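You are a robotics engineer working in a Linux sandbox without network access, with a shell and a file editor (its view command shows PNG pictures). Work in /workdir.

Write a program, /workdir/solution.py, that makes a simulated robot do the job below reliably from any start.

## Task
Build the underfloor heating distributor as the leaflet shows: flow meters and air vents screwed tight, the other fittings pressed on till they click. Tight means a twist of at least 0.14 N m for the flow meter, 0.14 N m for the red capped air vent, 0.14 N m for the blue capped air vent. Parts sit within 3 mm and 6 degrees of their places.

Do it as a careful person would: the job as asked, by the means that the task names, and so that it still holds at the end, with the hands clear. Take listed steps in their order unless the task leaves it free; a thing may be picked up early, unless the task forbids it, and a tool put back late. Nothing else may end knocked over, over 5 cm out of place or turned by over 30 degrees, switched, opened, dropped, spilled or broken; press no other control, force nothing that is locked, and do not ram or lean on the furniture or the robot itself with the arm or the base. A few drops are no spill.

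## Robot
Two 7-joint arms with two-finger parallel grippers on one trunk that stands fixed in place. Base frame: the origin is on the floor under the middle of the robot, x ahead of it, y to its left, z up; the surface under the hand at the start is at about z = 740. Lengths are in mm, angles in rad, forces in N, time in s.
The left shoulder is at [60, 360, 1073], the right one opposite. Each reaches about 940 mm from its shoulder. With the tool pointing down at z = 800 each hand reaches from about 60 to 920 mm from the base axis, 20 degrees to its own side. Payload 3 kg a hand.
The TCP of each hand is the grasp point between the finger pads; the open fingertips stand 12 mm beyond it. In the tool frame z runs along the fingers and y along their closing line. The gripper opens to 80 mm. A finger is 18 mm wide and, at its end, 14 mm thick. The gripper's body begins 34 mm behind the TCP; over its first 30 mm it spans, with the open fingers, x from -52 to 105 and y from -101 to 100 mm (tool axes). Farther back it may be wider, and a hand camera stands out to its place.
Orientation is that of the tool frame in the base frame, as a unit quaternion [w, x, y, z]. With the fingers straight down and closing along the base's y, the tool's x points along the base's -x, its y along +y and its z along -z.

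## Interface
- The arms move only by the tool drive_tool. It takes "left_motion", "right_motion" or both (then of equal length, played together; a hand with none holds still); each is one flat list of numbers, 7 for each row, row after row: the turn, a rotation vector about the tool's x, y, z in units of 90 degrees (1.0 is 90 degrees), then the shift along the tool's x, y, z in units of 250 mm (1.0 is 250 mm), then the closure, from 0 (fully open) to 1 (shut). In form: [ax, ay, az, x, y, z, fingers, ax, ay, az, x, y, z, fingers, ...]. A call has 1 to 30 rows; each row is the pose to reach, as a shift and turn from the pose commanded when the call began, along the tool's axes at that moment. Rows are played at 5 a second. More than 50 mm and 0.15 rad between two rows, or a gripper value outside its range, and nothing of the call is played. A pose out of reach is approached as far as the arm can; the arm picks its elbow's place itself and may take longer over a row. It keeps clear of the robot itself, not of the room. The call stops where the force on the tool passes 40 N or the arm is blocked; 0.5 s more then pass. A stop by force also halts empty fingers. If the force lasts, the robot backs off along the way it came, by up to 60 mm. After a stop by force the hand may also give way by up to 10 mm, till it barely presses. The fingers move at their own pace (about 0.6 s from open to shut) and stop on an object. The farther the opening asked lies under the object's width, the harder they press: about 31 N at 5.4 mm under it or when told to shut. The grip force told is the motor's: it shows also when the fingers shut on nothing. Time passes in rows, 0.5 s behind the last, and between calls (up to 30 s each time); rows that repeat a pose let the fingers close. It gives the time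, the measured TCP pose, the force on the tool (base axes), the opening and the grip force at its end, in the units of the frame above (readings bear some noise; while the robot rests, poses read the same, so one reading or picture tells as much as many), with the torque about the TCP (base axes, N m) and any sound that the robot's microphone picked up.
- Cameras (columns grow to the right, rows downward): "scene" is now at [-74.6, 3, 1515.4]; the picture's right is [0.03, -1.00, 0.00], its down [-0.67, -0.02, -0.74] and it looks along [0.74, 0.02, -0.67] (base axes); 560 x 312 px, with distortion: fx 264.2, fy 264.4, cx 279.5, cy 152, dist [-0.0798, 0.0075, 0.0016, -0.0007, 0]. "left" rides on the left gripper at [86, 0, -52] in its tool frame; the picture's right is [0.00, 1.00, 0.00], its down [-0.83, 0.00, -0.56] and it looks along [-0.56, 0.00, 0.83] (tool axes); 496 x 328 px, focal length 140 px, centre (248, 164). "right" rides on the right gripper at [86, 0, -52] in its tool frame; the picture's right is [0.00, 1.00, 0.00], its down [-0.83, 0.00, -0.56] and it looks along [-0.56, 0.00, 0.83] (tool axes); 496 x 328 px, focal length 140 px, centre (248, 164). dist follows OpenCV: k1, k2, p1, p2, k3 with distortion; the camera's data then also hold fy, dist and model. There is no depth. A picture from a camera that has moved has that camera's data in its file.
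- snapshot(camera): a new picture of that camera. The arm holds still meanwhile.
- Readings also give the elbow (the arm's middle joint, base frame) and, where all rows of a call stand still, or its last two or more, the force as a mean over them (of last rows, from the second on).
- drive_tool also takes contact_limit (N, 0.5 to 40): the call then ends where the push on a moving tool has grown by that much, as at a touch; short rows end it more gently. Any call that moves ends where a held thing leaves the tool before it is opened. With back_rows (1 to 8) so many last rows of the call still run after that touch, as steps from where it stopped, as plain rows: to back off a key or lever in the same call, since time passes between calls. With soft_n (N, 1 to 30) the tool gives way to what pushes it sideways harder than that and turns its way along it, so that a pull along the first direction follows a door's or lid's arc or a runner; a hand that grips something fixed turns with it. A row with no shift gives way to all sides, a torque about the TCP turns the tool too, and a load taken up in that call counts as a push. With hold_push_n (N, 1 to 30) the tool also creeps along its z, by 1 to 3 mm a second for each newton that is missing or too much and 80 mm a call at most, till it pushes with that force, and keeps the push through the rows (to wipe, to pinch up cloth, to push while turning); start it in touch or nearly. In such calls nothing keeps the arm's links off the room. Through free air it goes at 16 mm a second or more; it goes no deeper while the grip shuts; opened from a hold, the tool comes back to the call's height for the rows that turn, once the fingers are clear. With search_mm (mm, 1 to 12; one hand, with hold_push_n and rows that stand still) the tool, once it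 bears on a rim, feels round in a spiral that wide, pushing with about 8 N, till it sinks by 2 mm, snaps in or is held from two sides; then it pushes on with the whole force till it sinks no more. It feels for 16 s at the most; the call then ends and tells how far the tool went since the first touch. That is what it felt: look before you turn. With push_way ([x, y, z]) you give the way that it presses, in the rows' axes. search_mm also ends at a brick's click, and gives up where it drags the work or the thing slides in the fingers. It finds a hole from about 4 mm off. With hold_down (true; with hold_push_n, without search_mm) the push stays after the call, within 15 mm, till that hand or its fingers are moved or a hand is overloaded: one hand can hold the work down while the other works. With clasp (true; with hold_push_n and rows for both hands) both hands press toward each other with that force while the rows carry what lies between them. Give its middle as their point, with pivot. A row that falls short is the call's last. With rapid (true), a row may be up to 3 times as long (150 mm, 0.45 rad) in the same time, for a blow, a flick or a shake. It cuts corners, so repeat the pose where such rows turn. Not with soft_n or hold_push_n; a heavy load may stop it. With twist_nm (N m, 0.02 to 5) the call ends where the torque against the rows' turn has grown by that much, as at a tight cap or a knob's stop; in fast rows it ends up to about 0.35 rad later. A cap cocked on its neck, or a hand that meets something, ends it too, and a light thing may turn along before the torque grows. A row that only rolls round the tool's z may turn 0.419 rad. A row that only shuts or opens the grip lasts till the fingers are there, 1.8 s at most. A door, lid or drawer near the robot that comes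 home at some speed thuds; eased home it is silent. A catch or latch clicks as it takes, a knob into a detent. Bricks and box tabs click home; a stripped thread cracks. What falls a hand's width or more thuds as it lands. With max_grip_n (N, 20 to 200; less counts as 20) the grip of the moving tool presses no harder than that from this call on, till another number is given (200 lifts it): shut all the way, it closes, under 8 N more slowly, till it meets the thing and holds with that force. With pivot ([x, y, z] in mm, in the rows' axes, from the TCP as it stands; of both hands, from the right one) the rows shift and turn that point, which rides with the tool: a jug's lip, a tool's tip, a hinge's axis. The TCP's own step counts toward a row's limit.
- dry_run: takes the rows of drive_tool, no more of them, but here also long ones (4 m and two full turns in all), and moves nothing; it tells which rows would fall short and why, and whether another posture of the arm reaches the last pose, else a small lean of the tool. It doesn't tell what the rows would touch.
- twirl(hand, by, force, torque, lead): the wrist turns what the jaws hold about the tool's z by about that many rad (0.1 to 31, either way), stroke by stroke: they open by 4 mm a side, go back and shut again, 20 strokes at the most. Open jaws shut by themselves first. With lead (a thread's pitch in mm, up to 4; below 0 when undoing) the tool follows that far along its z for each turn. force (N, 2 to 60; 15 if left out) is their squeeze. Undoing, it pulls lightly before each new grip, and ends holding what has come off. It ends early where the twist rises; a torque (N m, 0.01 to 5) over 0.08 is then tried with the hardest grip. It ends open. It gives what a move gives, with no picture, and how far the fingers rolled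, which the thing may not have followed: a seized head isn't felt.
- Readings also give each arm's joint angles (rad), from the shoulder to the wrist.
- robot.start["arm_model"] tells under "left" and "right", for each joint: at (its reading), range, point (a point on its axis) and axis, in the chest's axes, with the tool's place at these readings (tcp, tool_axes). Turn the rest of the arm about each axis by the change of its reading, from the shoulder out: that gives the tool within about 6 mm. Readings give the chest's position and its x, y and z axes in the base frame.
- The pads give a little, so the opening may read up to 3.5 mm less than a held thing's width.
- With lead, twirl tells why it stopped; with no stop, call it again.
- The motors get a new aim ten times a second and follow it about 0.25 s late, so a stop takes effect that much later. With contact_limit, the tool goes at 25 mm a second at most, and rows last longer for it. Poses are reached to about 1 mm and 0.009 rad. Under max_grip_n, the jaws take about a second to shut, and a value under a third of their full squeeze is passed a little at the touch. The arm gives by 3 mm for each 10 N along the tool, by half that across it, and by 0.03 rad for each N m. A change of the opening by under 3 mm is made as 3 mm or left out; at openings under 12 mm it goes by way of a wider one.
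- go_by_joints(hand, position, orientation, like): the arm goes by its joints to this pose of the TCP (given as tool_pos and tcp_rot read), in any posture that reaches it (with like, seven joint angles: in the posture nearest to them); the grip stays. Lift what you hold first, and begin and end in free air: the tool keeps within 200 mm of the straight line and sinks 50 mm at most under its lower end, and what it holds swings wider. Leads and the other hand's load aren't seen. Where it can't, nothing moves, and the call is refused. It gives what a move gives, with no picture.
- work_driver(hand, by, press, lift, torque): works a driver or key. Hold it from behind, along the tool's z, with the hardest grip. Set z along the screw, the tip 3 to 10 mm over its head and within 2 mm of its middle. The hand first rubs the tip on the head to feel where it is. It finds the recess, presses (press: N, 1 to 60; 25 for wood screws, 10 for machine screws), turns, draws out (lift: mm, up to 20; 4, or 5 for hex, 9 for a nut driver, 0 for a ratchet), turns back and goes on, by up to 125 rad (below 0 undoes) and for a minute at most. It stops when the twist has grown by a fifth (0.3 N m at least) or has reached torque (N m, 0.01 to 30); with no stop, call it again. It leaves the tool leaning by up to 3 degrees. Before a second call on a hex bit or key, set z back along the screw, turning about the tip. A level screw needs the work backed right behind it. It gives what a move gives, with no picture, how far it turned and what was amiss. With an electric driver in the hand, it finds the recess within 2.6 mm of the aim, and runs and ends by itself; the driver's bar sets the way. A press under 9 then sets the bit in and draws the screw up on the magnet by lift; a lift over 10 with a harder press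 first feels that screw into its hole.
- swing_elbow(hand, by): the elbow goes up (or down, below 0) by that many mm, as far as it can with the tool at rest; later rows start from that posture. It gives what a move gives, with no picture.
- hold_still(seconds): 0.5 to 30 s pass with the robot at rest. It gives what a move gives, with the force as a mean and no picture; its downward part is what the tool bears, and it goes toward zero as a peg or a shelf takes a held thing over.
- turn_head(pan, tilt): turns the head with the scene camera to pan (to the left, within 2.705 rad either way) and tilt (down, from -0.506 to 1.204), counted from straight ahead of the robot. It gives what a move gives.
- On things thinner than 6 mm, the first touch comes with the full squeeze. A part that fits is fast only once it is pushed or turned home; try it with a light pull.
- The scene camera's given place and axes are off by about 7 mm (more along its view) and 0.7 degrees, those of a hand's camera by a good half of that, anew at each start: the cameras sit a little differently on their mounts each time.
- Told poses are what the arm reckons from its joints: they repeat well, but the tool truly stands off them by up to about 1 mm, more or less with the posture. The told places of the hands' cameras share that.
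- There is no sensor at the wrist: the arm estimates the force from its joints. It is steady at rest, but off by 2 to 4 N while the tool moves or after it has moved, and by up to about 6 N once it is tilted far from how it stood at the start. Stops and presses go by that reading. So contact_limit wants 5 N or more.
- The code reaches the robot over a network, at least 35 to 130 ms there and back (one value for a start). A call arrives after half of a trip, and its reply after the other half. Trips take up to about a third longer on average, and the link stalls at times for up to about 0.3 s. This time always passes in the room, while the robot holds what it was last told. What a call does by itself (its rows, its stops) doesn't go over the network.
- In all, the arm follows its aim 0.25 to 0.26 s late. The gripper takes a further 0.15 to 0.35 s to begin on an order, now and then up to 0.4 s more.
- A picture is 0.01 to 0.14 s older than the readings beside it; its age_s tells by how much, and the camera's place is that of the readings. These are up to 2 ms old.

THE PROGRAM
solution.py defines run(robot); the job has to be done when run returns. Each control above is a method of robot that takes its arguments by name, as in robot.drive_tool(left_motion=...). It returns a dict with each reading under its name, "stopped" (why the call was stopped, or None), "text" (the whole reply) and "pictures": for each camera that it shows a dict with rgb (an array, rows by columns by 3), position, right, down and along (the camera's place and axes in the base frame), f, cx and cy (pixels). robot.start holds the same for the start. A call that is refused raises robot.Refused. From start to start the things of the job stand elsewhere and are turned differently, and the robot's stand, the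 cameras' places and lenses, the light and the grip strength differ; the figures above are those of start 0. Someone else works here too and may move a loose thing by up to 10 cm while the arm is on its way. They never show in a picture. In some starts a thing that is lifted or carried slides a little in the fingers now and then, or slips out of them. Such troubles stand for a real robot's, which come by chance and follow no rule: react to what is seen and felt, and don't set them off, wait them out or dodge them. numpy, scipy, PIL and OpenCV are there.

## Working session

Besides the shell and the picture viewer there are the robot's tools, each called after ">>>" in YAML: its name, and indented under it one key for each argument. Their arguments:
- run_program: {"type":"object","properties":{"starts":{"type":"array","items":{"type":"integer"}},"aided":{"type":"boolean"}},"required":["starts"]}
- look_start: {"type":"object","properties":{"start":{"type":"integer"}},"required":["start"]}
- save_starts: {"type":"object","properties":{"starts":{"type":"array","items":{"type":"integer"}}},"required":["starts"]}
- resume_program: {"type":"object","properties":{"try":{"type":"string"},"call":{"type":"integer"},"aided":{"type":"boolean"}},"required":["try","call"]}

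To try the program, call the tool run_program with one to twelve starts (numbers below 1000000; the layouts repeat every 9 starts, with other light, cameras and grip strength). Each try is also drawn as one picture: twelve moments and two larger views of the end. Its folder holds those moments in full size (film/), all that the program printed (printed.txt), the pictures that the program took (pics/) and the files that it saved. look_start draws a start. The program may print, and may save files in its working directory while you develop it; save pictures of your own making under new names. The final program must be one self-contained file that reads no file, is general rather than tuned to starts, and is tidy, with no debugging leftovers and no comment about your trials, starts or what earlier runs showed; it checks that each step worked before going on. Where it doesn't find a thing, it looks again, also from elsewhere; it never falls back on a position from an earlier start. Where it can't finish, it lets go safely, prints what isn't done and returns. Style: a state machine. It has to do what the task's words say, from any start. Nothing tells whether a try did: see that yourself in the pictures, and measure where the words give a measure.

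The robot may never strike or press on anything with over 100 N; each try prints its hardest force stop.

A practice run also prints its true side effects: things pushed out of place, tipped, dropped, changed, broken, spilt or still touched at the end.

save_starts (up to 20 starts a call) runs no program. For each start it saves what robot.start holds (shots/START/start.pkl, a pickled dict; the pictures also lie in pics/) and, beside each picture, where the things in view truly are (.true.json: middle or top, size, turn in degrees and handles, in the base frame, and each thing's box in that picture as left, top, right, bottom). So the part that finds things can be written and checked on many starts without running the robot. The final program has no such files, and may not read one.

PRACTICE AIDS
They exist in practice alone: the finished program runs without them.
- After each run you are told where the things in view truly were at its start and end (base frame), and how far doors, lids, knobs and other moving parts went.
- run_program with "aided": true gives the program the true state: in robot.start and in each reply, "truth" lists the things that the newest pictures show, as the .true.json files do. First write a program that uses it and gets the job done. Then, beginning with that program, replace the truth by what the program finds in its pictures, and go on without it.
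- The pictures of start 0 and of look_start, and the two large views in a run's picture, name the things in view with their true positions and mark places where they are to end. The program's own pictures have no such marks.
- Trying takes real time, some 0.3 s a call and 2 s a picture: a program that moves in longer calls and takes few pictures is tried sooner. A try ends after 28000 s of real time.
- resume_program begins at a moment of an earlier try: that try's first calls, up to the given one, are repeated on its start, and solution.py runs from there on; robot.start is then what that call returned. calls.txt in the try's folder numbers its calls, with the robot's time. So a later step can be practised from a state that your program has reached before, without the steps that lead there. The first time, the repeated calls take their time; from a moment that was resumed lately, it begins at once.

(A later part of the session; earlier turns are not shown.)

```bash
cd /workdir/dev; cat src/30_fit.py src/35_world.py
```

```text
# ---------------------------------------------------------------- finding things in pictures

SLIDE, LIFT, SPIN, TIP = [0, 1], [2], [5], [3, 4]       # ways in which a thing may be off
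FREE = SLIDE + LIFT + TIP + SPIN


def outline(thing, view, others, near=None):
    """Points on a thing's visible colour edges: places, pixels, outward ways, colours within and without."""
    eye = (view.pos - thing.pos) @ thing.rot
    pieces = []
    for k, solid in enumerate(thing.shape.solids):
        front = solid.normals @ eye > solid.levels
        edges = solid.edges[front[solid.edges[:, 2]] != front[solid.edges[:, 3]]]
        a, b = solid.corners[edges[:, 0]], solid.corners[edges[:, 1]]
        counts = np.ceil(np.linalg.norm(b - a, axis=1) / 3).astype(int)
        edge = np.repeat(np.arange(len(a)), counts)
        share = (np.arange(len(edge)) - (np.cumsum(counts) - counts)[edge] + 0.5) / counts[edge]
        points = a[edge] + share[:, None] * (b - a)[edge]
        pieces.append(np.c_[points, points + 0.05 * unit(b - a)[edge],
                            points + 0.01 * (points - solid.corners.mean(0)), np.full(len(edge), k)])
    pieces = np.vstack(pieces)
    points, owner = thing.place(pieces[:, :3]), pieces[:, 9].astype(int)
    pixels, depths = view.project(points)
    keep = (depths > 15) & view.within(pixels, 4)
    if near is not None:
        keep &= np.linalg.norm(points - near[0], axis=1) < near[1]
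    pieces, points, owner, pixels = pieces[keep], points[keep], owner[keep], pixels[keep]
    along, away = (view.project(thing.place(pieces[:, k:k + 3]))[0] - pixels for k in (3, 6))
    ways = unit(along[:, ::-1] * [1, -1] + 1e-12)
    ways *= np.sign(np.sum(ways * away, 1))[:, None]
    scene = [thing, *others, *view.fingers]
    _, inner, solids = view.behold(scene, pixels - ways)
    behind, outer, _ = view.behold(scene, pixels + 1.2 * ways)
    keep = (solids == owner) & (behind > np.linalg.norm(points - view.pos, axis=1) - 4)
    keep &= (inner != outer) & (np.minimum(inner, outer) < GREY)
    return points[keep], pixels[keep], ways[keep], inner[keep], outer[keep]


def edge_offsets(view, pixels, ways, inner, outer, reach):
    """How far along their ways the picture's edges lie from these pixels; NaN where there is none."""
    steps = np.arange(-reach - 2, reach + 2.1, 0.5)
    u, v = np.float32(pixels[:, None] + steps[None, :, None] * ways[:, None]).transpose(2, 0, 1)
    rgb = cv2.remap(view.rgb, u, v, cv2.INTER_CUBIC, borderMode=cv2.BORDER_REPLICATE).astype(np.float32)
    looks = np.array([cv2.remap(colour, u, v, cv2.INTER_LINEAR) for colour in view.colours])
    index = np.arange(len(pixels))
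    sides = looks[inner, index] - looks[outer, index]
    contrast = ramp(sides[:, :-6] - sides[:, 6:], 0.1, 0.5)
    response = np.linalg.norm(rgb[:, 4:-2] - rgb[:, 2:-4], axis=2) * contrast
    best = response[:, 1:-1].argmax(1) + 1
    before, top, after = (response[index, best + k] for k in (-1, 0, 1))
    offsets = steps[best + 3] + 0.25 * (after - before) / np.maximum(2 * top - before - after, 1e-3)
    return np.where((top > 6) & (top >= before) & (top >= after), offsets, np.nan)


@dataclass
class Fit:
    """A thing's pose in pictures; how many points of its outline they should show, and the share that they do."""
    pose: Pose
    points: int
    share: float


def settle(thing, views, ways_off, others=(), near=None, reaches=(4, 2.5, 1.5)):
    """The pose near a thing's own in which its outline lies on the pictures' edges."""
    others = [t for t in others if t is not thing]
    about = thing.middle if near is None else near[0]
    basis = np.eye(6)[ways_off] if np.ndim(ways_off) == 1 else np.array(ways_off)
    for reach in reaches:
        slopes, offsets = [np.zeros((0, len(basis)))], [np.zeros(0)]
        for view in views:
            points, pixels, ways, inner, outer = outline(thing, view, others, near)
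            if len(points):
                shifts = basis[:, None, :3] + np.cross(np.radians(basis[:, None, 3:]), points - about)
                slopes.append(np.sum((view.project(points + 0.1 * shifts)[0] - pixels) * ways, 2).T * 10)
                offsets.append(edge_offsets(view, pixels, ways, inner, outer, reach))
        slopes, offsets = np.vstack(slopes), np.concatenate(offsets)
        found = np.isfinite(offsets)
        slopes, misses, step = slopes[found], offsets[found], np.zeros(len(basis))
        for scale in (reach, reach / 2, 0.7, 0.5, 0.5):
            weights = 1 / (1 + ((misses - slopes @ step) / scale) ** 2)
            step = np.linalg.solve(slopes.T * weights @ slopes + 0.3 * np.eye(len(basis)), slopes.T * weights @ misses)
        shift, twist = np.split(step @ basis, 2)
        thing = Thing(thing.name, thing.turned(Rotation.from_rotvec(twist, degrees=True).as_matrix(), about).shifted(shift))
    return Fit(thing, len(offsets), np.sum(abs(misses - slopes @ step) < 1) / max(len(offsets), 1))


class Search:
    """Looks in some views for things that explain colours which the known things leave unexplained."""

    def __init__(self, views, known):
        self.views, self.known, self.rng = views, [], np.random.default_rng(0)
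        self.votes = []
        for view in views:
            colours = view.colours.copy()
            for colour in (WHITE, BLACK):       # wide stretches of these are the room
                colours[colour] *= ramp(cv2.blur(colours[colour], (81, 81)), 0.7, 0.45)
            votes = 2 * colours - 1
            votes[:, view.cover(view.fingers, GREY)] = 0
            self.votes.append(votes)
        self.explain(known)

    def explain(self, things):
        """Where known things are, their colours count for nothing and other colours may be hidden."""
        self.known += things
        for view, votes in zip(self.views, self.votes):
            for colour in range(WOOD):
                mask = view.cover(things, colour)
                votes[:, mask] = np.maximum(votes[:, mask], 0)
                for shown in (WHITE, BLACK) if colour == GREY else (colour,):
                    votes[shown, mask] = 0

    def likeness(self, shape, places, rots):
        """From -1 to 1: how well the views show a shape's colours in each of these poses."""
        points, normals, colours = shape.skin
        turned = np.float32(rots).transpose(0, 2, 1)
        points, normals = np.float32(places)[:, None] + points @ turned, normals @ turned
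        total, weight = 0, 1
        for view, votes in zip(self.views, self.votes):
            sight = points - np.float32(view.pos)
            local = sight @ np.float32(view.rot)
            pixels = local[..., :2] * (view.focal / np.maximum(local[..., 2:], 5)) + np.float32(view.centre + 0.5)
            seen = view.within(pixels) & (local[..., 2] > 15)
            facing = np.maximum(-np.einsum("hnk,hnk->hn", normals, sight), 0)
            nearness = np.minimum(250 / np.linalg.norm(sight[:, 0], axis=1), 1) ** 2
            weights = facing * seen * (nearness / (facing.sum(1) + 1e-3))[:, None]
            columns, rows = np.int32(pixels * seen[..., None]).transpose(2, 0, 1)
            total, weight = total + (weights * votes[colours, rows, columns]).sum(1), weight + weights.sum(1)
        return total / weight

    def guesses(self, shape, rots, floors):
        """Places where the shape, so turned and lying on such floors, would cover a pixel of its colour."""
        points, _, colours = shape.skin
        chosen, source = self.rng.integers(len(points), size=len(rots)), self.rng.integers(len(self.views), size=len(rots))
        offsets = np.einsum("hij,hj->hi", rots, points[chosen])
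        heights = floors - (rots[:, 2] @ shape.corners.T).min(1) + offsets[:, 2]
        places = np.full(offsets.shape, np.nan)
        for k, (view, votes) in enumerate(zip(self.views, self.votes)):
            for colour in set(colours):
                pixels = np.argwhere(votes[colour] > 0.3)[:, ::-1]
                pixels = pixels[view.rays(pixels)[:, 2] < -0.2]
                mine = (source == k) & (colours[chosen] == colour)
                if len(pixels):
                    places[mine] = view.meet(self.rng.choice(pixels, mine.sum()), heights[mine]) - offsets[mine]
        return places

    def find(self, name, rots, floors, allowed, ways_off):
        """The best pose of a thing, grown from guesses with these turns, and its likeness."""
        shape = SHAPES[name]
        places = self.guesses(shape, rots, floors)
        kept = np.flatnonzero(allowed(places + rots @ shape.middle))[:1200 if len(ways_off) < 4 else 8000]
        if not len(kept):
            return None, -1.0
        places, rots = places[kept], rots[kept]
        scores = self.likeness(shape, places, rots)
        spread = np.zeros(6)
        spread[ways_off] = np.r_[np.ones(3), np.full(3, 80 / shape.radius)][ways_off]
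        for size in (5, 3, 1.5) if len(ways_off) < 4 else (6, 5, 4, 3, 2, 1.5, 1):
            best = np.argsort(-scores)[:20 if len(ways_off) < 4 else 40]
            steps = self.rng.normal(size=(len(best), 20, 6)) * size * spread
            steps[:, 0] = 0
            steps, parents = steps.reshape(-1, 6), np.repeat(best, 20)
            middles = places[parents] + rots[parents] @ shape.middle + steps[:, :3]
            rots = Rotation.from_rotvec(steps[:, 3:], degrees=True).as_matrix() @ rots[parents]
            places = middles - rots @ shape.middle
            scores = self.likeness(shape, places, rots) - ~allowed(middles)
            if size > 2:            # each line of descent keeps its best, so that none is crowded out early
                winners = scores.reshape(-1, 20).argmax(1) + 20 * np.arange(len(best))
                places, rots, scores = places[winners], rots[winners], scores[winners]
        best = scores.argmax()
        return Thing(name, Pose(places[best], rots[best])), float(scores[best])

    def upright(self, name, floor, allowed, yaws=(0, 360)):
        rots = turn("z", self.rng.uniform(*yaws, size=(8000, 1)))
        return self.find(name, rots, floor, allowed, SLIDE + SPIN)

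    def fallen(self, name, floors, allowed):
        if name in BARS:        # a bar may lie on any side, but neither steeply nor end for end
            rots = turn("ZXY", self.rng.normal(size=(30000, 3)) * [15, 6, 90])
        else:
            rots = Rotation.from_quat(self.rng.normal(size=(30000, 4))).as_matrix()
        return self.find(name, rots, self.rng.choice(floors, len(rots)), allowed, FREE)


# ---------------------------------------------------------------- what stands where

@dataclass(frozen=True)
class Kind:
    width: float            # between the pads
    heights: tuple          # of the pads' middle over the foot; beyond the first two, for fallen parts alone
    entered: float          # a foot that stands no higher than this over its seat has found its stud
    screwed: bool = False
    round: bool = True
    rim: float = 10.0       # how high the foot stands where it has missed


KINDS = {
    "bar": Kind(32.0, (16,), 4.0, round=False, rim=BAR_TOP),
    "clamp": Kind(20.0, (13.5, 15, 7, 10), 5.5, round=False),
    "meter": Kind(14.6, (38, 43, 30), 7.3, screwed=True),
    "actuator": Kind(39.2, (32, 37, 25), 5.5),
    "vent": Kind(28.6, (27, 31, 22), 6.3, screwed=True),
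    "thermometer": Kind(33.2, (15, 19, 8, 11), 8.0),
    "wheel": Kind(40.0, (15, 19, 8, 11), 6.0),
}
REST_HEIGHT, OUTLETS = 26.0, 18.0       # a bar's underside on its rest; how far its outlets hang down
WALL = 245.0                            # how far behind the board's middle the leaflet stands


def kind_of(thing):
    return KINDS[thing.name.split()[-1]]


def stands(thing):
    return thing.tilt < 4


class Slot:
    """A place in the distributor, given in the frame of the board or bar that carries it."""

    def __init__(self, name, base, offset):
        self.name, self.base, self.offset, self.filled = name, base, Pose(offset, np.eye(3)), False
        self.part = Thing(name, self.seat)

    @property
    def seat(self):
        return self.base @ self.offset


def leaflet(board):
    """All slots, in the order in which they are filled."""
    bars = {colour: Slot(f"{colour} bar", board, SEATS[colour]) for colour in ("blue", "red")}

    def on_bar(colour, name, along):
        return Slot(name, bars[colour].part, vec(0, along, BAR_TOP))

    return [*bars.values(),
            *(Slot("clamp", board, SEATS[colour] + vec(0, y, BAR_TOP)) for y in BRACKETS for colour in SEATS),
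            *(on_bar("red", "flow meter", y) for y in sorted(STUDS)),
            *(on_bar("blue", "actuator", y) for y in STUDS),
            *(on_bar(colour, f"{colour} vent", VENT_STUD) for colour in ("blue", "red")),
            *(on_bar(colour, f"{colour} thermometer", DIAL_STUD) for colour in ("red", "blue")),
            *(on_bar(colour, f"{colour} wheel", WHEEL_STEM) for colour in ("red", "blue"))]


class Terrain:
    """The heights of some things, as seen from above."""
    CORNER, SIZE = np.array([0, -1200]), np.array([1400, 2400])

    def __init__(self, things):
        self.things, self.grids = things, {}

    def shortfall(self, points, margin):
        """By how much sets of points would have to rise to keep a margin from the things."""
        if margin not in self.grids:
            self.grids[margin] = np.zeros(self.SIZE, np.float32)
            for thing in self.things:
                heights, corner = thing.relief(margin)
                i, j = corner - self.CORNER
                window = self.grids[margin][i:i + heights.shape[0], j:j + heights.shape[1]]
                np.maximum(window, heights, out=window)
        cells = np.clip(np.int32(points[..., :2] - self.CORNER + 0.5), 0, self.SIZE - 1)
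        return (self.grids[margin][cells[..., 0], cells[..., 1]] - points[..., 2]).max(-1)


class World:
    """What is known of the table and the things on it."""
    RARITY = ("bar", "actuator", "wheel", "thermometer", "vent", "meter", "clamp")      # plainest to see first

    def __init__(self, table):
        self.table, self.board = table, None
        self.rests, self.slots, self.loose, self.missing = [], [], [], []

    @property
    def fixtures(self):
        return [self.board, *self.rests, *(slot.part for slot in self.slots if slot.filled)] if self.board else []

    @property
    def things(self):
        return self.fixtures + self.loose

    def terrain(self, without=None):
        return Terrain([thing for thing in self.things if thing is not without])

    def within(self, points):
        """Whether points lie in the space where the job's things can be."""
        x, y, z = points.T
        far = self.board.pos[0] + WALL if self.board else 1000
        return (x > 380) & (x < far) & (abs(y) < 750) & (z > self.table) & (z < self.table + 150)

    def lose(self, part):
        self.loose.remove(part)
        self.missing.append(part)

    def refit(self, thing, views, distance, **options):
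        """A thing's pose in those views that are near enough; what stands is taken to stay upright."""
        views = [view for view in views if np.linalg.norm(view.pos - thing.middle) < distance + thing.shape.radius]
        if stands(thing):
            ways_off = SLIDE if thing.name != "board" and kind_of(thing).round else SLIDE + SPIN
        else:
            ways_off = FREE if len(views) > 1 else SLIDE + SPIN
        return settle(thing, views, ways_off, self.things, **options)

    def review(self, views):
        """Corrects the poses of the loose parts that these views show well, or finds them missing."""
        for part in list(self.loose):
            fit = self.refit(part, views, 200)
            if fit.points > 15 and fit.share > 0.45:
                part.put(fit.pose)
            elif fit.points > 25 and fit.share < 0.2:
                self.lose(part)

    def find_board(self, views):
        guess, _ = Search(views, []).upright("board", self.table, self.within, (-25, 25))
        fit = guess and self.refit(guess, views, 300)
        if not fit or fit.share < 0.4:
            raise Trouble("the board is not to be seen")
        self.board = Thing("board", fit.pose)
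        self.slots = leaflet(self.board)
        self.missing = [Thing(slot.name, slot.seat) for slot in self.slots]

    def find_missing(self, views):
        search = Search(views, self.things)
        for part in sorted(self.missing, key=lambda part: self.RARITY.index(part.name.split()[-1])):
            fits = self.standing_fits(part.name, search)
            if not any(fit.share > 0.55 for fit in fits):
                fits += self.fallen_fits(part.name, search)
            best = max(fits, key=lambda fit: fit.share, default=None)
            if best and best.share > 0.42:
                part.put(best.pose)
                self.missing.remove(part)
                self.loose.append(part)
                search.explain([part])
                if part.name in BARS and len(self.rests) < len(BARS):
                    self.rests.append(Thing("rest", part.at_height(self.table)))

    def standing_fits(self, name, search):
        if name in BARS:
            guesses = [search.upright(name, self.table + REST_HEIGHT - OUTLETS, self.within, (-25, 25))]
        else:
            guesses = [search.upright(name, self.table, self.within)]
        fits = [self.refit(guess, search.views, 350) for guess, likeness in guesses if likeness > -0.1]
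        return [fit for fit in fits if fit.points > 15]

    def fallen_fits(self, name, search):
        guess, likeness = search.fallen(name, (self.table, self.table, self.table + 12), self.within)
        fits = [self.refit(guess, search.views, 350, reaches=(4, 3, 2.5, 2, 1.5, 1.5))] if likeness > 0 else []
        return [fit for fit in fits if fit.points > 15]
```

```bash
cd /workdir/dev; cat src/40_plan.py src/50_hand.py
```

```text
# ---------------------------------------------------------------- planning grips and routes

PAD = 3.5                               # from the TCP to the pads' middle, along the fingers
SPIN_STEP = 15
SPINS = np.arange(-180, 180, SPIN_STEP)
SPARE = 14.0                            # how much wider than a part the fingers open to take it
BAR_OPENING, BAR_GRIP, ROCKING = 62.0, 25.0, 12.0


def box_points(low, high, step):
    axes = [np.linspace(a, b, int(np.ceil((b - a) / step)) + 1) for a, b in zip(low, high)]
    points = np.stack(np.meshgrid(*axes), -1).reshape(-1, 3)
    return points[((points == low) | (points == high)).any(1)]


@lru_cache
def gripper_points(opening):
    """Points on the fingers, body, plug, camera and wrist, in the tool's frame."""
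    finger = box_points((-9, 0, -34), (9, 14, 12), 4.7)
    finger[:, 1] = opening / 2 + finger[:, 1] * (1 + ramp(finger[:, 2], 0, -26) * 12 / 14)
    return np.float32(np.vstack([
        finger, finger * [1, -1, 1],
        box_points((-20, -102, -50), (20, 102, -34), 9), box_points((-31, -102, -90), (31, 102, -50), 16),
        box_points((-52, -16, -81), (-20, 16, -44), 9), box_points((20, -13, -70), (108, 13, -42), 9),
        *(drum(55, (z, z - 40), GREY, sides=16).corners for z in (-120, -200))]))


def shoulder(side):
    return vec(60, 360 * SIGN[side], 1073)


def strain(side, pos, rot, table):
    """How awkward poses are for an arm: 0 if handy, infinite if out of its reach."""
    ahead = rot[..., 2]
    arm = pos - 207 * ahead - shoulder(side)
    along = np.sum(arm * ahead, -1, keepdims=True)
    wrist = arm - 88 * unit(arm - along * ahead)
    stretch = np.linalg.norm(wrist, axis=-1)
    yaw = SIGN[side] * np.degrees(np.arctan2(-rot[..., 1, 0], -rot[..., 0, 0]))
    outward = yaw - SIGN[side] * np.degrees(np.arctan2(arm[..., 1], arm[..., 0]))
    possible = (stretch < 716) & (outward < 124) & (yaw > -166) & (wrist[..., 2] + shoulder(side)[2] > table + 100)
    cost = np.interp(stretch, (670, 705, 716), (0, 1.4, 3)) + np.interp(abs(outward), (45, 100, 124), (0, 0.5, 3))
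    return np.where(possible, cost, np.inf)


def ease(world, terrain, side, poses, opening):
    """How good each of an array of tool poses is: its room in mm, less its strain; -inf if it is impossible."""
    pos, rot = np.float32(poses.pos).reshape(-1, 3), np.float32(poses.rot).reshape(-1, 3, 3)
    strains, room = strain(side, pos, rot, world.table), np.full(len(pos), -np.inf)
    hopeful, cloud = np.flatnonzero(np.isfinite(strains)), gripper_points(opening)
    for margin, points in ((0, cloud[::9]), (1.5, cloud), (3, cloud), (5, cloud)):
        points = pos[hopeful, None] + points @ rot[hopeful].transpose(0, 2, 1)
        free = (points[..., 2] > world.table + 1 + margin / 3) & (points[..., 0] < world.board.pos[0] + WALL - margin)
        hopeful = hopeful[free.all(1) & (terrain.shortfall(points, margin) <= 0)]
        room[hopeful] = margin or -np.inf
    return (room - strains).reshape(poses.pos.shape[:-1])


def grip(spin, lean, point, shy=0.0):
    """The tool's pose in a part's frame, with the pads' middle at a point or a little short of it."""
    rot = tool(spin, lean)
    return Pose(point - (PAD + shy) * rot[:, 2], rot)


def combined(frames, grips):
    """The tool's poses for each grip on each frame, as one pose of arrays."""
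    (places, rots), (offsets, turns) = ((np.array([p.pos for p in poses]), np.array([p.rot for p in poses]))
                                        for poses in (frames, grips))
    return Pose(places + np.einsum("sij,gj->gsi", rots, offsets), np.einsum("sij,gjk->gsik", rots, turns))


def alike(pose, kind):
    """The frames in which a part looks the same."""
    return [Pose(pose.pos, pose.rot @ turn("z", spin)) for spin in (SPINS if kind.round else (0, 180))]


@dataclass
class Move:
    """One part's way in one hand, to its slot or to a free spot on the table."""
    side: str
    part: Thing
    grip: Pose              # the tool in the part's frame, as it closes
    place: Pose             # the tool where it lets go
    width: float
    slot: Slot = None
    score: float = 0.0
    stroke: tuple = (0, 0)  # where a stroke of screwing begins and ends, as spins from the place

    @property
    def pick(self):
        return self.part @ self.grip


def release_opening(part, width):
    return width + (6.5 if part.name == "clamp" else 9.0)


def pairings(world, side, part, width, grips, frames, slot=None):
    """The moves that take a part with one of these grips into one of these frames."""
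    picks = combined(alike(part, kind_of(part)), grips)
    pick_ease = ease(world, world.terrain(), side, picks, width + SPARE)
    usable = np.flatnonzero(np.isfinite(pick_ease).any(1))
    if not len(usable):
        return []
    places = combined(frames, [grips[g] for g in usable])
    place_ease = ease(world, world.terrain(part), side, places, release_opening(part, width))
    back = ahead = np.zeros(place_ease.shape)
    if slot and kind_of(part).screwed:          # the strokes need room to both sides
        back, ahead = (np.cumprod([np.roll(place_ease, way * k, 1) > 0.5 for k in range(1, 5)], 0).sum(0)
                       for way in (-1, 1))
        place_ease = np.where((ahead >= 2) & (back + ahead >= 3), place_ease + 0.6 * (back + ahead - 8), -np.inf)
    moves = []
    for row, g in enumerate(usable):
        starts, goals = (tool_angles(rots) for rots in (picks.rot[g], places.rot[row]))
        scores = (pick_ease[g] - 0.03 * abs(starts[:, 1]))[:, None] + place_ease[row]
        scores -= 0.008 * abs(starts[:, None, 0] - goals[:, 0]) + 0.3 * g / len(grips)
        for i, j in zip(*np.unravel_index(np.argsort(-scores, None)[:6], scores.shape)):
            if np.isfinite(scores[i, j]):
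                moves.append(Move(side, part, part.inverse() @ Pose(picks.pos[g, i], picks.rot[g, i]),
                                  Pose(places.pos[row, j], places.rot[row, j]), width, slot, scores[i, j],
                                  (SPIN_STEP * back[row, j], -SPIN_STEP * ahead[row, j])))
    return moves


def upright_grips(kind):
    return [grip(0, lean, height * UP) for height in kind.heights[:2] for lean in range(-30, 31, 5)]


def fitting_moves(world, slot, part):
    """The moves that take a standing part straight to a slot."""
    kind = kind_of(part)
    moves = [move for side in SIGN
             for move in pairings(world, side, part, kind.width, upright_grips(kind), alike(slot.seat, kind), slot)]
    for move in moves:
        move.score -= apart(part.pos, slot.seat.pos) / 100
    return moves


def fitters(world, slot):
    """The hands that can work at a slot."""
    kind = kind_of(slot)
    places = combined(alike(slot.seat, kind), [grip(0, lean, kind.heights[0] * UP) for lean in (0, 10, 20)])
    return [side for side in SIGN if np.isfinite(strain(side, places.pos, places.rot, world.table)).any()]


def free_spots(world, part, slot):
    """Places in front of the board from which a part can go on to a slot, nearest first."""
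    spots = [world.board.place(vec(x, y, 0)) for x in (-175, -215, -255) for y in range(-480, 481, 30)]
    spots = [spot for spot in spots
             if (apart(spot, part.pos) > 50 or not stands(part))
             and all(apart(spot, other.middle) > other.shape.radius + 55 for other in world.loose if other is not part)
             and any(strain(side, spot + 20 * UP, DOWN, world.table) < 0.5 for side in fitters(world, slot))]
    return sorted(spots, key=lambda spot: apart(spot, part.middle) + 0.3 * apart(spot, slot.seat.pos))


def lying_at(part, spot, tilt, across):
    """The frames of a part that touches the table at a spot, tilted about the grip's closing line."""
    frames = []
    for yaw in SPINS:
        rot = turn("ZYZ", [yaw, tilt, -across])
        lowest = (part.shape.corners @ rot[2]).min()
        frames.append(Pose(spot - flat(rot @ part.shape.middle) - lowest * UP, rot))
    return frames


def aside_moves(world, part, slot):
    """Sets of moves that take a part to a free spot and leave it as upright as they can, best set first."""
    kind, across, width = kind_of(part), 0, kind_of(part).width
    grips, tilts = upright_grips(kind), [0]
    if not stands(part):
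        if not kind.round and abs(part.rot[2, 1]) > 0.3:        # on its side, a clamp is taken end to end
            across, width = 90, np.ptp(part.shape.corners[:, 0])
        grips = [grip(across, lean, height * UP, shy)
                 for shy in (0, 5) for height in kind.heights for lean in range(-180, 180, 5)]
        tilts = [tilt for tilt in (0, 8, 16, 60, 75, 90, 100, 110) if tilt < max(part.tilt - 40, 1)]
    for tilt in tilts:
        for spot in free_spots(world, part, slot)[:8:2]:
            frames = [frame for sign in {tilt, -tilt} for frame in lying_at(part, spot, sign, across)]
            yield [move for side in SIGN for move in pairings(world, side, part, width, grips, frames)]


def bar_moves(world, slot, bar):
    """The moves that take a bar from its rest to its seat, each with the loose parts that are in its way.

    The rest is so far off that the tool has to reach it rolled back; the bar rolls with it as the grip shuts."""
    side = "left" if bar.pos[1] > world.board.pos[1] else "right"
    axis = vec(0, BAR_GRIP, BAR_TOP / 2)
    options = []
    for lean in (-10, -16, -22):
        level = grip(90 * SIGN[side], lean, axis)
        for roll in range(24, 39, 2):
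            rolled = level.turned(turn("y", -roll), axis).shifted(vec(-3, 0, 0))
            move = Move(side, bar, rolled, slot.seat @ level, BAR_TOP, slot)
            poses = (move.pick, rocked(move.pick, ROCKING), move.place)
            strains = sum(strain(side, pose.pos, pose.rot, world.table) for pose in poses)
            if np.isfinite(strains):
                swept = [poses[0], *(backed(poses[1], way) for way in (0, 20, 40, 60))]
                points = np.vstack([*(pose.place(gripper_points(BAR_OPENING)) for pose in swept),
                                    slot.seat.place(bar.shape.frame)])
                blockers = [part for part in world.loose
                            if part.name not in BARS and Terrain([part]).shortfall(points, 5) > 0]
                move.score = -10 * len(blockers) - roll / 4 - strains / 2
                options.append((move, blockers))
    return sorted(options, key=lambda option: -option[0].score)


def rocked(pose, angle):
    """The tool turned about the closing line through the pads' middle."""
    return pose.turned(Rotation.from_rotvec(-angle * pose.rot[:, 1], degrees=True).as_matrix(), pose.place(PAD * UP))


def backed(pose, way):
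    return pose.shifted(-way * pose.rot[:, 2])


def shut_in(world):
    """The loose parts that could not be taken any more once the distributor has grown around them."""
    built = [world.board, *world.rests, *(slot.part for slot in world.slots)]
    parts = []
    for part in world.loose:
        if part.name not in BARS and stands(part):
            kind = kind_of(part)
            step = min(k for k, slot in enumerate(world.slots[::-1]) if slot.name == part.name)
            terrain = Terrain([part, *built[:len(built) - step - 1]])
            picks = combined(alike(part, kind), upright_grips(kind))
            if max(ease(world, terrain, side, picks, kind.width + SPARE).max() for side in SIGN) < 1.6:
                parts.append(part)
    return parts


def stepped(waypoints, pace):
    """Poses, one for each row of motion, along waypoints of x, y, z, yaw, lean and roll."""
    steps = np.diff(waypoints, axis=0)
    costs = np.max([np.linalg.norm(steps[:, :3], axis=1) / pace, -steps[:, 2] / 15,
                    np.linalg.norm(steps[:, 3:], axis=1) / 7], 0)
    total = np.r_[0, np.cumsum(costs + 1e-6)]
    marks = np.linspace(0, total[-1], int(np.ceil(total[-1])) + 1)[1:]
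    rows = np.transpose([np.interp(marks, total, column) for column in np.transpose(waypoints)])
    return [Pose(row[:3], tool(*row[3:])) for row in rows]


def waypoint(pose):
    return np.r_[pose.pos, tool_angles(pose.rot)]


def route(terrain, start, goal, cloud, floor, pace, margin=17):
    """A way up, across and down toward a goal, as low as the floor and the margin over the things allow."""
    line = np.linspace(waypoint(start), waypoint(goal), 80)
    points = line[:, None, :3] * [1, 1, 0] + cloud @ np.array([tool(*row[3:]).T for row in line])
    needed = np.maximum(terrain.shortfall(points, margin), floor - points[..., 2].min(1))
    needed[[0, -1]] = np.maximum(needed[[0, -1]], line[[0, -1], 2])
    ridge = np.minimum(np.maximum.accumulate(needed), np.maximum.accumulate(needed[::-1])[::-1])
    run = np.linspace(0, apart(start.pos, goal.pos) + np.linalg.norm(line[-1, 3:] - line[0, 3:]), len(line))
    line[:, 2] = (ridge - abs(run - run[:, None])).max(1)
    rise = stepped([waypoint(start), line[0]], pace)
    return rise + rise[-1:] + stepped(line, pace) + stepped([line[-1], waypoint(goal.at_height(needed[-1]))], pace)


# ---------------------------------------------------------------- the hands

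CRUISE, LOW = 72.0, 10.0        # least height over the table of an empty gripper, and of a carried part


class Hand:
    def __init__(self, robot, side):
        self.robot, self.side, self.mount = robot, side, np.zeros(6)
        self.asked, self.log = 80.0, ""
        self.part, self.hold, self.width = None, None, 0.0      # what it holds, and that thing's pose in the tool
        self.read(robot.start)

    def read(self, reply):
        w, *xyz = reply[f"{self.side}_tcp_rot"]
        self.pose = Pose(vec(*reply[f"{self.side}_tool_pos"]), Rotation.from_quat([*xyz, w]).as_matrix())
        self.opening = reply[f"{self.side}_opening"]
        self.stopped = reply.get("stopped") or ""
        self.log += reply["text"]

    def rows(self, poses, openings):
        rows = []
        for pose, opening in zip(poses, openings):
            step = self.pose.inverse() @ pose
            rows += [*Rotation.from_matrix(step.rot).as_rotvec(degrees=True) / 90, *step.pos / 250, 1 - opening / 80]
        return {f"{self.side}_motion": [float(value) for value in rows]}

    def play(self, poses, openings=None, **options):
        """Moves through poses; tells whether it got to their end without a stop."""
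        openings = np.broadcast_to(self.asked if openings is None else openings, len(poses))
        for first in range(0, len(poses), 30):
            part = slice(first, first + 30)
            self.asked = openings[part][-1]
            self.read(self.robot.drive_tool(**self.rows(poses[part], openings[part]), **options))
            if self.part:
                self.part.put(self.pose @ self.hold)
                if self.lost_hold():
                    raise Trouble(f"the {self.part.name} slipped out of the fingers")
            if self.stopped:
                return False
        return True

    def lost_hold(self):
        return self.opening < self.width - 6 or "left the tool" in self.stopped

    def can_reach(self, poses):
        reply = self.robot.dry_run(**self.rows(poses, [self.asked] * len(poses)))
        return "short by" not in reply["text"]

    def jaws(self, opening, **options):
        self.play([self.pose] * 2, opening, **options)

    def let_go(self, opening):
        self.part = None
        self.jaws(opening)

    def travel(self, world, goal, opening=None):
        """Goes over all things toward a goal, and stops at the safe height above it."""
        opening = self.asked if opening is None else opening
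        if self.part:
            cloud = np.vstack([gripper_points(self.width), self.hold.place(self.part.shape.frame)])
            poses = route(world.terrain(self.part), self.pose, goal, cloud, world.table + LOW, 28)
        else:
            poses = route(world.terrain(), self.pose, goal, gripper_points(max(opening, self.asked)),
                          world.table + CRUISE, 42)
        rising = [apart(pose.pos, self.pose.pos) < 0.01 and pose is not poses[-1] for pose in poses]
        if not self.play(poses, np.where(np.cumprod(rising), self.asked, opening)):
            raise Trouble(f"the {self.side} hand was stopped on its way")

    def feel(self, goal, limit=8.0, slow=0.0, way=UP):
        """Lines up with a goal and goes to it against a way, for the last mm slowly; tells whether it touched."""
        distance = max((self.pose.pos - goal.pos) @ way, 0.0)
        slow = min(slow, distance)
        above, near = goal.shifted(distance * way), goal.shifted(slow * way)
        poses = stepped([waypoint(self.pose), waypoint(above)], 10) + [above]
        poses += stepped([waypoint(above), waypoint(near)], 15) + stepped([waypoint(near), waypoint(goal)], 2)
        return not self.play(poses, contact_limit=limit)

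    def look(self):
        picture = self.robot.snapshot(camera=self.side)["pictures"][self.side]
        fingers = [Thing("finger", self.pose @ Pose(vec(0, way * self.opening / 2, 0), np.diag([way, way, 1.0])))
                   for way in (1, -1)]
        return View(picture, self.mount, fingers)

    def look_twice(self, world, goal, opening=None):
        """Views from beside a goal and from over it, which together tell heights."""
        across = unit(flat(goal.rot[:, 1]))
        across *= np.sign(across @ (shoulder(self.side) - goal.pos))
        views = []
        for pose in (goal.shifted(45 * across), goal):
            self.travel(world, pose, opening)
            views.append(self.look())
        return views
```

```bash
cd /workdir/dev; cat src/60_machine.py
```

```text
# ---------------------------------------------------------------- the state machine

# Poses of the left hand, mirrored for the right: x, y, height over the table, yaw, lean and roll.
SURVEY_POSES = ((560, 260, 160, 0, 0, 0), (760, 130, 190, 0, 10, 0), (760, 400, 180, 0, 10, 0),
                (720, 330, 160, 70, 0, 0), (720, 260, 160, -80, 0, 0), (560, 200, 140, -70, -20, 0),
                (520, 180, 120, 0, -25, 0), (520, 280, 130, 0, 0, 25), (520, 160, 130, 0, 0, -25),
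                (560, 220, 120, 60, 15, 0))
PARKED = (450, 480, 210, 0, 0, 0)
TABLE = 740.0                   # about; the cameras measure it
PITCH, TURNS = 2.0, 3.0         # of the threads
TWIST = 0.22                    # N m; a stroke that meets this much has found its part tight
SLOT_TRIES, ALL_TRIES = 16, 50  # setbacks and moves aside that one slot and the whole job may take

State = Enum("State", "SURVEY PLAN AIM PICK CARRY LAY INSERT PRESS SCREW RELEASE CHECK REGRIP FIND RECOVER END")


class Hopeless(Exception):
    """The job cannot be finished."""


def aligned(place, hold, seat, kind):
    """The tool's pose near a planned one that puts a held part squarely into its seat."""
    rot = swing((place @ hold).rot[:, 2], seat.rot[:, 2]) @ place.rot
    if not kind.round:
        rot = turn("z", wrap(seat.yaw - (Pose(place.pos, rot) @ hold).yaw, 180)) @ rot
    return Pose(seat.pos - rot @ hold.pos, rot)


def pecks(kind):
    """Shifts and turns with which to try a seat again."""
    if kind is KINDS["bar"]:
        return [(vec(x, y, 0), yaw) for y in (0, 1.8, -1.8)
                for x, yaw in ((0, 0), (1.3, 0), (-1.3, 0), (0, 0.8), (0, -0.8))]
    return [(turn("z", angle) @ vec(radius, 0, 0), 0) for radius, count in ((0, 1), (1.4, 6), (2.8, 10))
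            for angle in np.arange(count) * 360 / count]


class Builder:
    """Each state is the method of its name, and gives the next state."""

    def __init__(self, robot):
        self.robot, self.world = robot, World(TABLE)
        self.hands = {side: Hand(robot, side) for side in SIGN}
        self.hand = None            # the one at work; the other is parked
        self.move = self.seat = self.taken = None
        self.tries, self.slot_tries, self.all_tries = [], 0, 0

    def run(self, state=State.SURVEY):
        try:
            while state is not State.END:
                state = self.step(state)
        except Hopeless as reason:
            print(f"Giving up: {reason}.")
        self.withdraw()
        undone = [slot.name for slot in self.world.slots if not slot.filled] if self.world.board else ["everything"]
        print(f"Not fitted: {', '.join(undone)}." if undone else "The distributor is built.")

    def step(self, state):
        try:
            return getattr(self, state.name.lower())()
        except (Trouble, self.robot.Refused) as trouble:
            print(f"{state.name}: {trouble}")
            self.spend_try()
            return State.RECOVER

    def spend_try(self):
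        self.slot_tries, self.all_tries = self.slot_tries + 1, self.all_tries + 1
        if self.slot_tries > SLOT_TRIES or self.all_tries > ALL_TRIES:
            raise Hopeless("too many tries have failed")

    def withdraw(self):
        for hand in self.hands.values():
            try:
                if hand.part:
                    self.free_hand()
                self.park(hand)
            except (Trouble, self.robot.Refused) as trouble:
                print(f"Withdrawing: {trouble}")

    def stance(self, hand, values):
        x, y, height, yaw, lean, roll = values
        sign = SIGN[hand.side]
        return Pose(vec(x, sign * y, self.world.table + height), tool(sign * yaw, lean, sign * roll))

    def take(self, side):
        """Makes one hand the working one."""
        for hand in self.hands.values():
            if hand.side != side:
                self.park(hand)
        self.hand = self.hands[side]
        return self.hand

    def park(self, hand):
        goal = self.stance(hand, PARKED)
        if apart(hand.pose.pos, goal.pos) > 20:
            hand.travel(self.world, goal, 80)

    def look_round(self, side, stances):
        hand, views = self.take(side), []
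        for values in stances:
            hand.travel(self.world, self.stance(hand, values), 80)
            views.append(hand.look())
        return views

    # ---- looking

    def survey(self):
        views, tables = [], []
        for side, hand in self.hands.items():
            own = self.look_round(side, SURVEY_POSES)
            hand.mount, table = calibrate(own, self.world.table)
            for view in own:
                view.correct(hand.mount)
            views, tables = views + own, tables + [table]
        self.world.table = float(np.mean(tables))
        self.world.find_board(views)
        self.world.find_missing(views)
        return State.PLAN

    def find(self):
        """Looks for missing parts near where they last were, and then all over the table."""
        world = self.world
        x, y, _ = world.missing[0].middle
        side = "left" if y > world.board.pos[1] else "right"
        x, y = np.clip(x, 540, 800), np.clip(SIGN[side] * y, 20, 480)
        views = self.look_round(side, ((x - 20, y + 110, 170, -55, 5, 0), (x - 70, y, 170, 0, 5, 0),
                                       (x - 30, max(y - 110, 30), 170, 45, 0, 0)))
        for side in (side, *(other for other in SIGN if other != side), None):
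            world.review(views)
            world.find_missing(views)
            if not world.missing:
                return State.PLAN
            if side:
                views += self.look_round(side, SURVEY_POSES[:6])
        raise Hopeless(f"the {world.missing[0].name} is nowhere to be seen")

    # ---- choosing

    def plan(self):
        world = self.world
        if world.missing:
            self.spend_try()
            return State.FIND
        slot = next((slot for slot in world.slots if not slot.filled), None)
        if slot is None:
            return State.END
        parts = sorted((part for part in world.loose if part.name == slot.name),
                       key=lambda part: (not stands(part), apart(part.pos, slot.seat.pos)))
        urgent = [part for part in world.loose if not stands(part) and part.name not in BARS]
        urgent += [part for part in shut_in(world) if part.name != slot.name]
        self.move = self.clearing_move(urgent) if urgent else None
        self.move = self.move or (self.bar_move(slot, parts[0]) if slot.name in BARS else self.part_move(slot, parts))
        if self.move is None:
            raise Hopeless(f"no way to take the {slot.name} to its place")
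        if self.move.slot:
            return State.AIM
        self.spend_try()
        return State.PICK

    def bar_move(self, slot, bar):
        """Takes a bar to its seat, or first a part out of its way."""
        if not stands(bar):
            return None
        for move, blockers in bar_moves(self.world, slot, bar):
            move = self.clearing_move(blockers) if blockers else self.best([move])
            if move:
                return move
        return None

    def part_move(self, slot, parts):
        """Takes a part to a slot; failing that to a better spot; failing that, makes room around it."""
        slots = [other for other in self.world.slots if other.name == "clamp" == slot.name and not other.filled]
        moves = [move for slot in slots or [slot] for part in parts if stands(part)
                 for move in fitting_moves(self.world, slot, part)]
        return self.best(moves) or self.clearing_move(parts)

    def clearing_move(self, parts):
        """Sets one of these parts aside, or else the nearest neighbour that can be taken."""
        def gap(other):
            return min(apart(other.middle, part.middle) for part in parts)

        others = [other for other in self.world.loose if other not in parts and other.name not in BARS]
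        for part in parts + sorted((other for other in others if gap(other) < 140), key=gap):
            slot = min((slot for slot in self.world.slots if slot.name == part.name and not slot.filled),
                       key=lambda slot: apart(slot.seat.pos, part.pos))
            for moves in aside_moves(self.world, part, slot):
                move = self.best(moves)
                if move:
                    return move
        return None

    def best(self, moves):
        """The best of these moves that the arm itself agrees to."""
        for move in sorted(moves, key=lambda move: -move.score)[:12]:
            hand, high = self.take(move.side), self.world.table + 170
            corners = [hand.pose, move.pick.at_height(high), move.pick, move.pick.at_height(high),
                       move.place.at_height(high), move.place]
            poses = []
            for start, goal in zip(corners, corners[1:]):
                half = (waypoint(start) + waypoint(goal)) / 2
                poses += [Pose(half[:3], tool(*half[3:])), goal]
            poses += [move.place.turned(turn("z", spin), move.slot.seat.pos) for spin in move.stroke if spin]
            if hand.can_reach(poses):
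                return move
        return None

    # ---- taking and carrying

    def aim(self):
        """Measures the seat with the empty hand, held as it will be when it brings the part."""
        slot = self.move.slot
        views = self.hand.look_twice(self.world, self.move.place, 60)
        near = None if slot.name in BARS else (slot.seat.pos, 40)
        fit = settle(slot.base, views, SLIDE, self.world.things, near)
        if fit.share < 0.3 or fit.points < 10:
            raise Trouble(f"the seat of the {slot.name} is not to be seen")
        self.seat = fit.pose @ slot.offset
        return State.PICK

    def pick(self):
        world, hand, move, part = self.world, self.hand, self.move, self.move.part
        is_bar = part.name in BARS
        opening = BAR_OPENING if is_bar else move.width + SPARE
        if stands(part):
            hand.travel(world, backed(rocked(move.pick, ROCKING), 70) if is_bar else move.pick, opening)
            views = [hand.look()]
        else:
            views = hand.look_twice(world, move.pick, opening)
        world.review(views)
        if world.missing:
            return State.PLAN
        if is_bar:
            goal = rocked(move.pick, ROCKING)
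            touched = hand.feel(goal, way=-goal.rot[:, 2])
        elif ease(world, world.terrain(), hand.side, move.pick, opening) == -np.inf:
            self.spend_try()
            return State.PLAN
        else:
            touched = hand.feel(move.pick)
        if touched:
            raise Trouble(f"the fingers met something on their way to the {part.name}")
        views.append(hand.look())
        fit = world.refit(part, views[-1:], 200)
        if fit.share < 0.35 or apart(fit.pose.middle, part.middle) > 3.5:
            world.lose(part)
            raise Trouble(f"the {part.name} has been moved")
        if is_bar:
            part.put(fit.pose)
            self.grip_bar()
        else:
            self.grip_part(views)
        self.taken = hand.pose
        return State.CARRY

    def grip_part(self, views):
        hand, move, part = self.hand, self.move, self.move.part
        seen = self.world.refit(part, views, 200).pose
        hand.jaws(0, max_grip_n=200)
        if abs(hand.opening - move.width + 0.7) > 2.5:
            hand.jaws(move.width + SPARE)
            raise Trouble(f"the fingers did not close squarely on the {part.name}")
        hold = hand.pose.inverse() @ seen       # the pads then square the part up and centre it
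        middle = (hold @ move.grip).place(PAD * UP)
        hold = hold.turned(swing((hold @ move.grip).rot[:, 1], vec(0, 1, 0)), middle).shifted(vec(0, -middle[1], 0))
        hand.part, hand.hold, hand.width = part, hold, move.width

    def grip_bar(self):
        """Shuts on a bar's edges and rocks the tool till the bar has rolled flat between the pads."""
        hand, move = self.hand, self.move
        hand.jaws(0, max_grip_n=200)
        for _ in range(5):
            pick = move.pick.shifted(hand.pose.place(PAD * UP) - move.pick.place(PAD * UP))
            hand.play([rocked(pick, angle * ROCKING) for angle in (0.5, 0, 0.5, 1, 0.5, 0)])
            if hand.opening < move.width + 1:
                break
        if abs(hand.opening - move.width) > 1.5:
            hand.play([hand.pose] * 8, np.linspace(hand.opening, BAR_OPENING, 8))
            raise Trouble(f"the {move.part.name} does not lie flat between the pads")
        hand.part, hand.hold, hand.width = move.part, move.place.inverse() @ move.slot.seat, move.width
        lifted = Pose(hand.pose.pos + vec(-3, 0, 3), move.pick.rot)
        hand.play(stepped([waypoint(hand.pose), waypoint(lifted)], 5))

    def target(self):
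        """The tool's pose with the held part in its seat."""
        return aligned(self.move.place, self.hand.hold, self.seat, kind_of(self.move.part))

    def carry(self):
        if self.move.slot is None:
            self.hand.travel(self.world, self.move.place)
            return State.LAY
        self.hand.travel(self.world, self.target())
        self.look_in_hand()
        self.tries = pecks(kind_of(self.move.part))
        return State.INSERT

    def look_in_hand(self):
        """Measures how the held part has slid or tipped between the pads; tells whether it has."""
        hand, part = self.hand, self.hand.part
        view, (x, y, z) = hand.look(), hand.pose.rot.T
        ways_off = [np.r_[x, 0, 0, 0], np.r_[z, 0, 0, 0], np.r_[0, 0, 0, y]]
        if part.name in BARS:
            ways_off.append(np.r_[0, 0, 0, 0.3 * UP])
        others = [thing for thing in self.world.things if thing is not part]

        def settled(pose, reaches):
            return settle(Thing(part.name, pose), [view], ways_off, others, (hand.pose.pos, 200), reaches)

        shifts = (0 * z, -7 * z, 7 * z, 14 * z, 9 * x, -9 * x)
        fit = max((settled(part.shifted(shift), (6, 4, 2.5)) for shift in shifts), key=lambda fit: fit.share)
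        fit = settled(fit.pose, (4, 2.5, 2.5, 1.5, 1.5))
        if fit.share < 0.35:
            raise Trouble(f"the {part.name} is not to be made out between the fingers")
        change = part.inverse() @ fit.pose
        slid = np.linalg.norm(change.pos) > 4 or change.tilt > 3.5
        if slid or part.name in BARS:       # for a small part the grip itself is the finer measure
            hand.hold = hand.pose.inverse() @ fit.pose
            part.put(fit.pose)
        return slid

    def lay(self):
        self.put_down(self.move.place)
        self.hand.travel(self.world, self.hand.pose)
        self.world.review([self.hand.look()])
        return State.PLAN

    def put_down(self, place):
        """Lowers the held part till it stands, and lets go."""
        hand, part = self.hand, self.hand.part
        hand.feel(place.shifted(-1.5 * UP), slow=8)
        hand.let_go(hand.width + SPARE)
        if part.tilt < 25:
            height = self.world.table + (REST_HEIGHT if part.name in BARS else 0)
            part.put(part.turned(swing(part.rot[:, 2], UP), part.pos).at_height(height))

    # ---- fitting

    def rise(self):
        """How high the held part's foot stands over its seat."""
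        return self.hand.pose.pos[2] - self.target().pos[2]

    def lift_off(self):
        """Raises the held part off its seat, so gently that nothing is torn out; tells whether it came free."""
        hand, start, part = self.hand, self.hand.pose, self.move.part
        way = kind_of(part).rim + 3 - self.rise()
        if way <= 0 or apart(part.pos, self.seat.pos) > 10:
            return True
        line = [waypoint(start), waypoint(start.shifted(way * UP))]
        if part.name in BARS:
            return hand.play(stepped(line, 5))
        return hand.play(stepped(line, 1.2), contact_limit=8) or hand.pose.pos[2] > start.pos[2] + 2.5

    def insert(self):
        """Lowers the part onto its seat; where it stands on a rim, the next try is a little to the side."""
        hand, part, kind = self.hand, self.move.part, kind_of(self.move.part)
        if not self.lift_off():
            return State.SCREW if kind.screwed else State.RELEASE
        if not self.tries:
            raise Trouble(f"the {part.name} does not go into its place")
        shift, yaw = self.tries.pop(0)
        goal = self.target().turned(turn("z", yaw), self.seat.pos).shifted(shift)
        hand.log = ""
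        touched = hand.feel(goal.shifted(-6 * UP), slow=kind.rim + 10)
        if "snap" in hand.log or touched and -3 < self.rise() < kind.entered:
            return State.RELEASE if part.name in BARS else State.SCREW if kind.screwed else State.PRESS
        if not 0 < self.rise() < kind.rim + 2 and self.lift_off() and self.look_in_hand():
            self.spend_try()
            self.tries = pecks(kind)
        return State.INSERT

    def press(self):
        hand = self.hand
        for force in (28, 36):
            if "snap" not in hand.log:
                hand.feel(hand.pose.shifted(-26 * UP), force, slow=26)
        return State.RELEASE if "snap" in hand.log else State.INSERT

    def screw(self):
        """Turns the part stroke by stroke, till three strokes in a row end at the twist of a tight one."""
        hand, part, (first, last) = self.hand, self.move.part, self.move.stroke
        wide, axis, entry = release_opening(part, hand.width), part.pos, hand.pose
        depth = np.clip(self.rise(), 0, PITCH * TURNS)

        def arc(start, angle, sink=0.0):
            return [start.turned(turn("z", share * angle), axis).shifted(-share * sink * UP)
                    for share in np.linspace(0, 1, int(abs(angle) / 7) + 2)[1:]]

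        turned, stalls, spin = 0.0, 0, 0.0
        while True:
            start, sink = hand.pose, (1.2 if turned < 60 else 0) + PITCH * (spin - last) / 360
            due = turned + spin - last > (TURNS - 0.1) * 360
            stalls = 0 if hand.play(arc(start, last - spin, sink), twist_nm=TWIST if due else 2 * TWIST) else stalls + 1
            reached = spin + wrap(hand.pose.yaw - start.yaw)
            turned += max(spin - reached, 10)
            if stalls == 3 or turned > (TURNS + 2) * 360:
                return State.RELEASE
            level = entry.shifted(-min(PITCH * turned / 360, depth) * UP)
            back = arc(level.turned(turn("z", reached), axis), first - reached)
            hand.part = None
            hand.play([hand.pose] + back, wide)
            hand.play(back[-1:] * 3, [wide, 0, 0], max_grip_n=200)
            hand.part, spin = part, first

    def release(self):
        hand, part = self.hand, self.move.part
        hand.let_go(hand.width + 18 if part.name in BARS else release_opening(part, hand.width))
        part.put(Pose(self.seat.pos, part.rot if part.name == "clamp" else self.seat.rot))
        hand.travel(self.world, hand.pose)
        return State.CHECK

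    def check(self):
        """Looks whether the part sits where it should; in doubt, also from elsewhere."""
        world, hand, slot, part = self.world, self.hand, self.move.slot, self.move.part
        ways_off = LIFT + ([1] if part.name in BARS else [])
        fit = settle(part, [hand.look()], ways_off, world.things)
        if fit.share < 0.35 or abs(fit.pose.pos[2] - part.pos[2]) > 2:
            views = hand.look_twice(world, self.move.place)
            fit = max((settle(Thing(part.name, part.shifted(rise * UP)), views, ways_off, world.fixtures)
                       for rise in (0, 5, kind_of(part).rim)), key=lambda fit: fit.share)
        if fit.share < 0.3:
            world.lose(part)
            raise Trouble(f"the {part.name} is not in its place")
        if fit.pose.pos[2] > self.seat.pos[2] + 3:
            print(f"The {part.name} stands too high.")
            self.spend_try()
            part.put(fit.pose)
            return State.REGRIP
        world.loose.remove(part)
        slot.part.put(slot.seat.shifted(flat(fit.pose.pos - self.seat.pos)))
        slot.filled, self.slot_tries = True, 0
        return State.PLAN

    def regrip(self):
        """Takes hold again of a part that stands on its seat without being home."""
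        hand, part = self.hand, self.move.part
        hand.feel(self.target().shifted(part.pos - self.seat.pos))
        hand.jaws(0, max_grip_n=200)
        hand.part, self.tries = part, pecks(kind_of(part))
        return State.INSERT

    # ---- setbacks

    def free_hand(self):
        """Puts the held part back where it was taken from, unless it is gone or fast on its seat."""
        hand = self.hand
        if hand.lost_hold():
            self.world.lose(hand.part)
            hand.let_go(hand.width + SPARE)
        elif self.move.slot and not self.lift_off():
            return self.release()
        else:
            hand.travel(self.world, self.taken)
            self.put_down(self.taken)
        return None

    def recover(self):
        """Frees the working hand and looks what has changed."""
        world, hand = self.world, self.hand
        if world.board is None:
            return State.SURVEY
        if hand.part and self.free_hand():
            return State.CHECK
        hand.travel(world, hand.pose)
        if not world.missing:
            world.review([hand.look()])
        return State.PLAN


def run(robot):
    Builder(robot).run()
```

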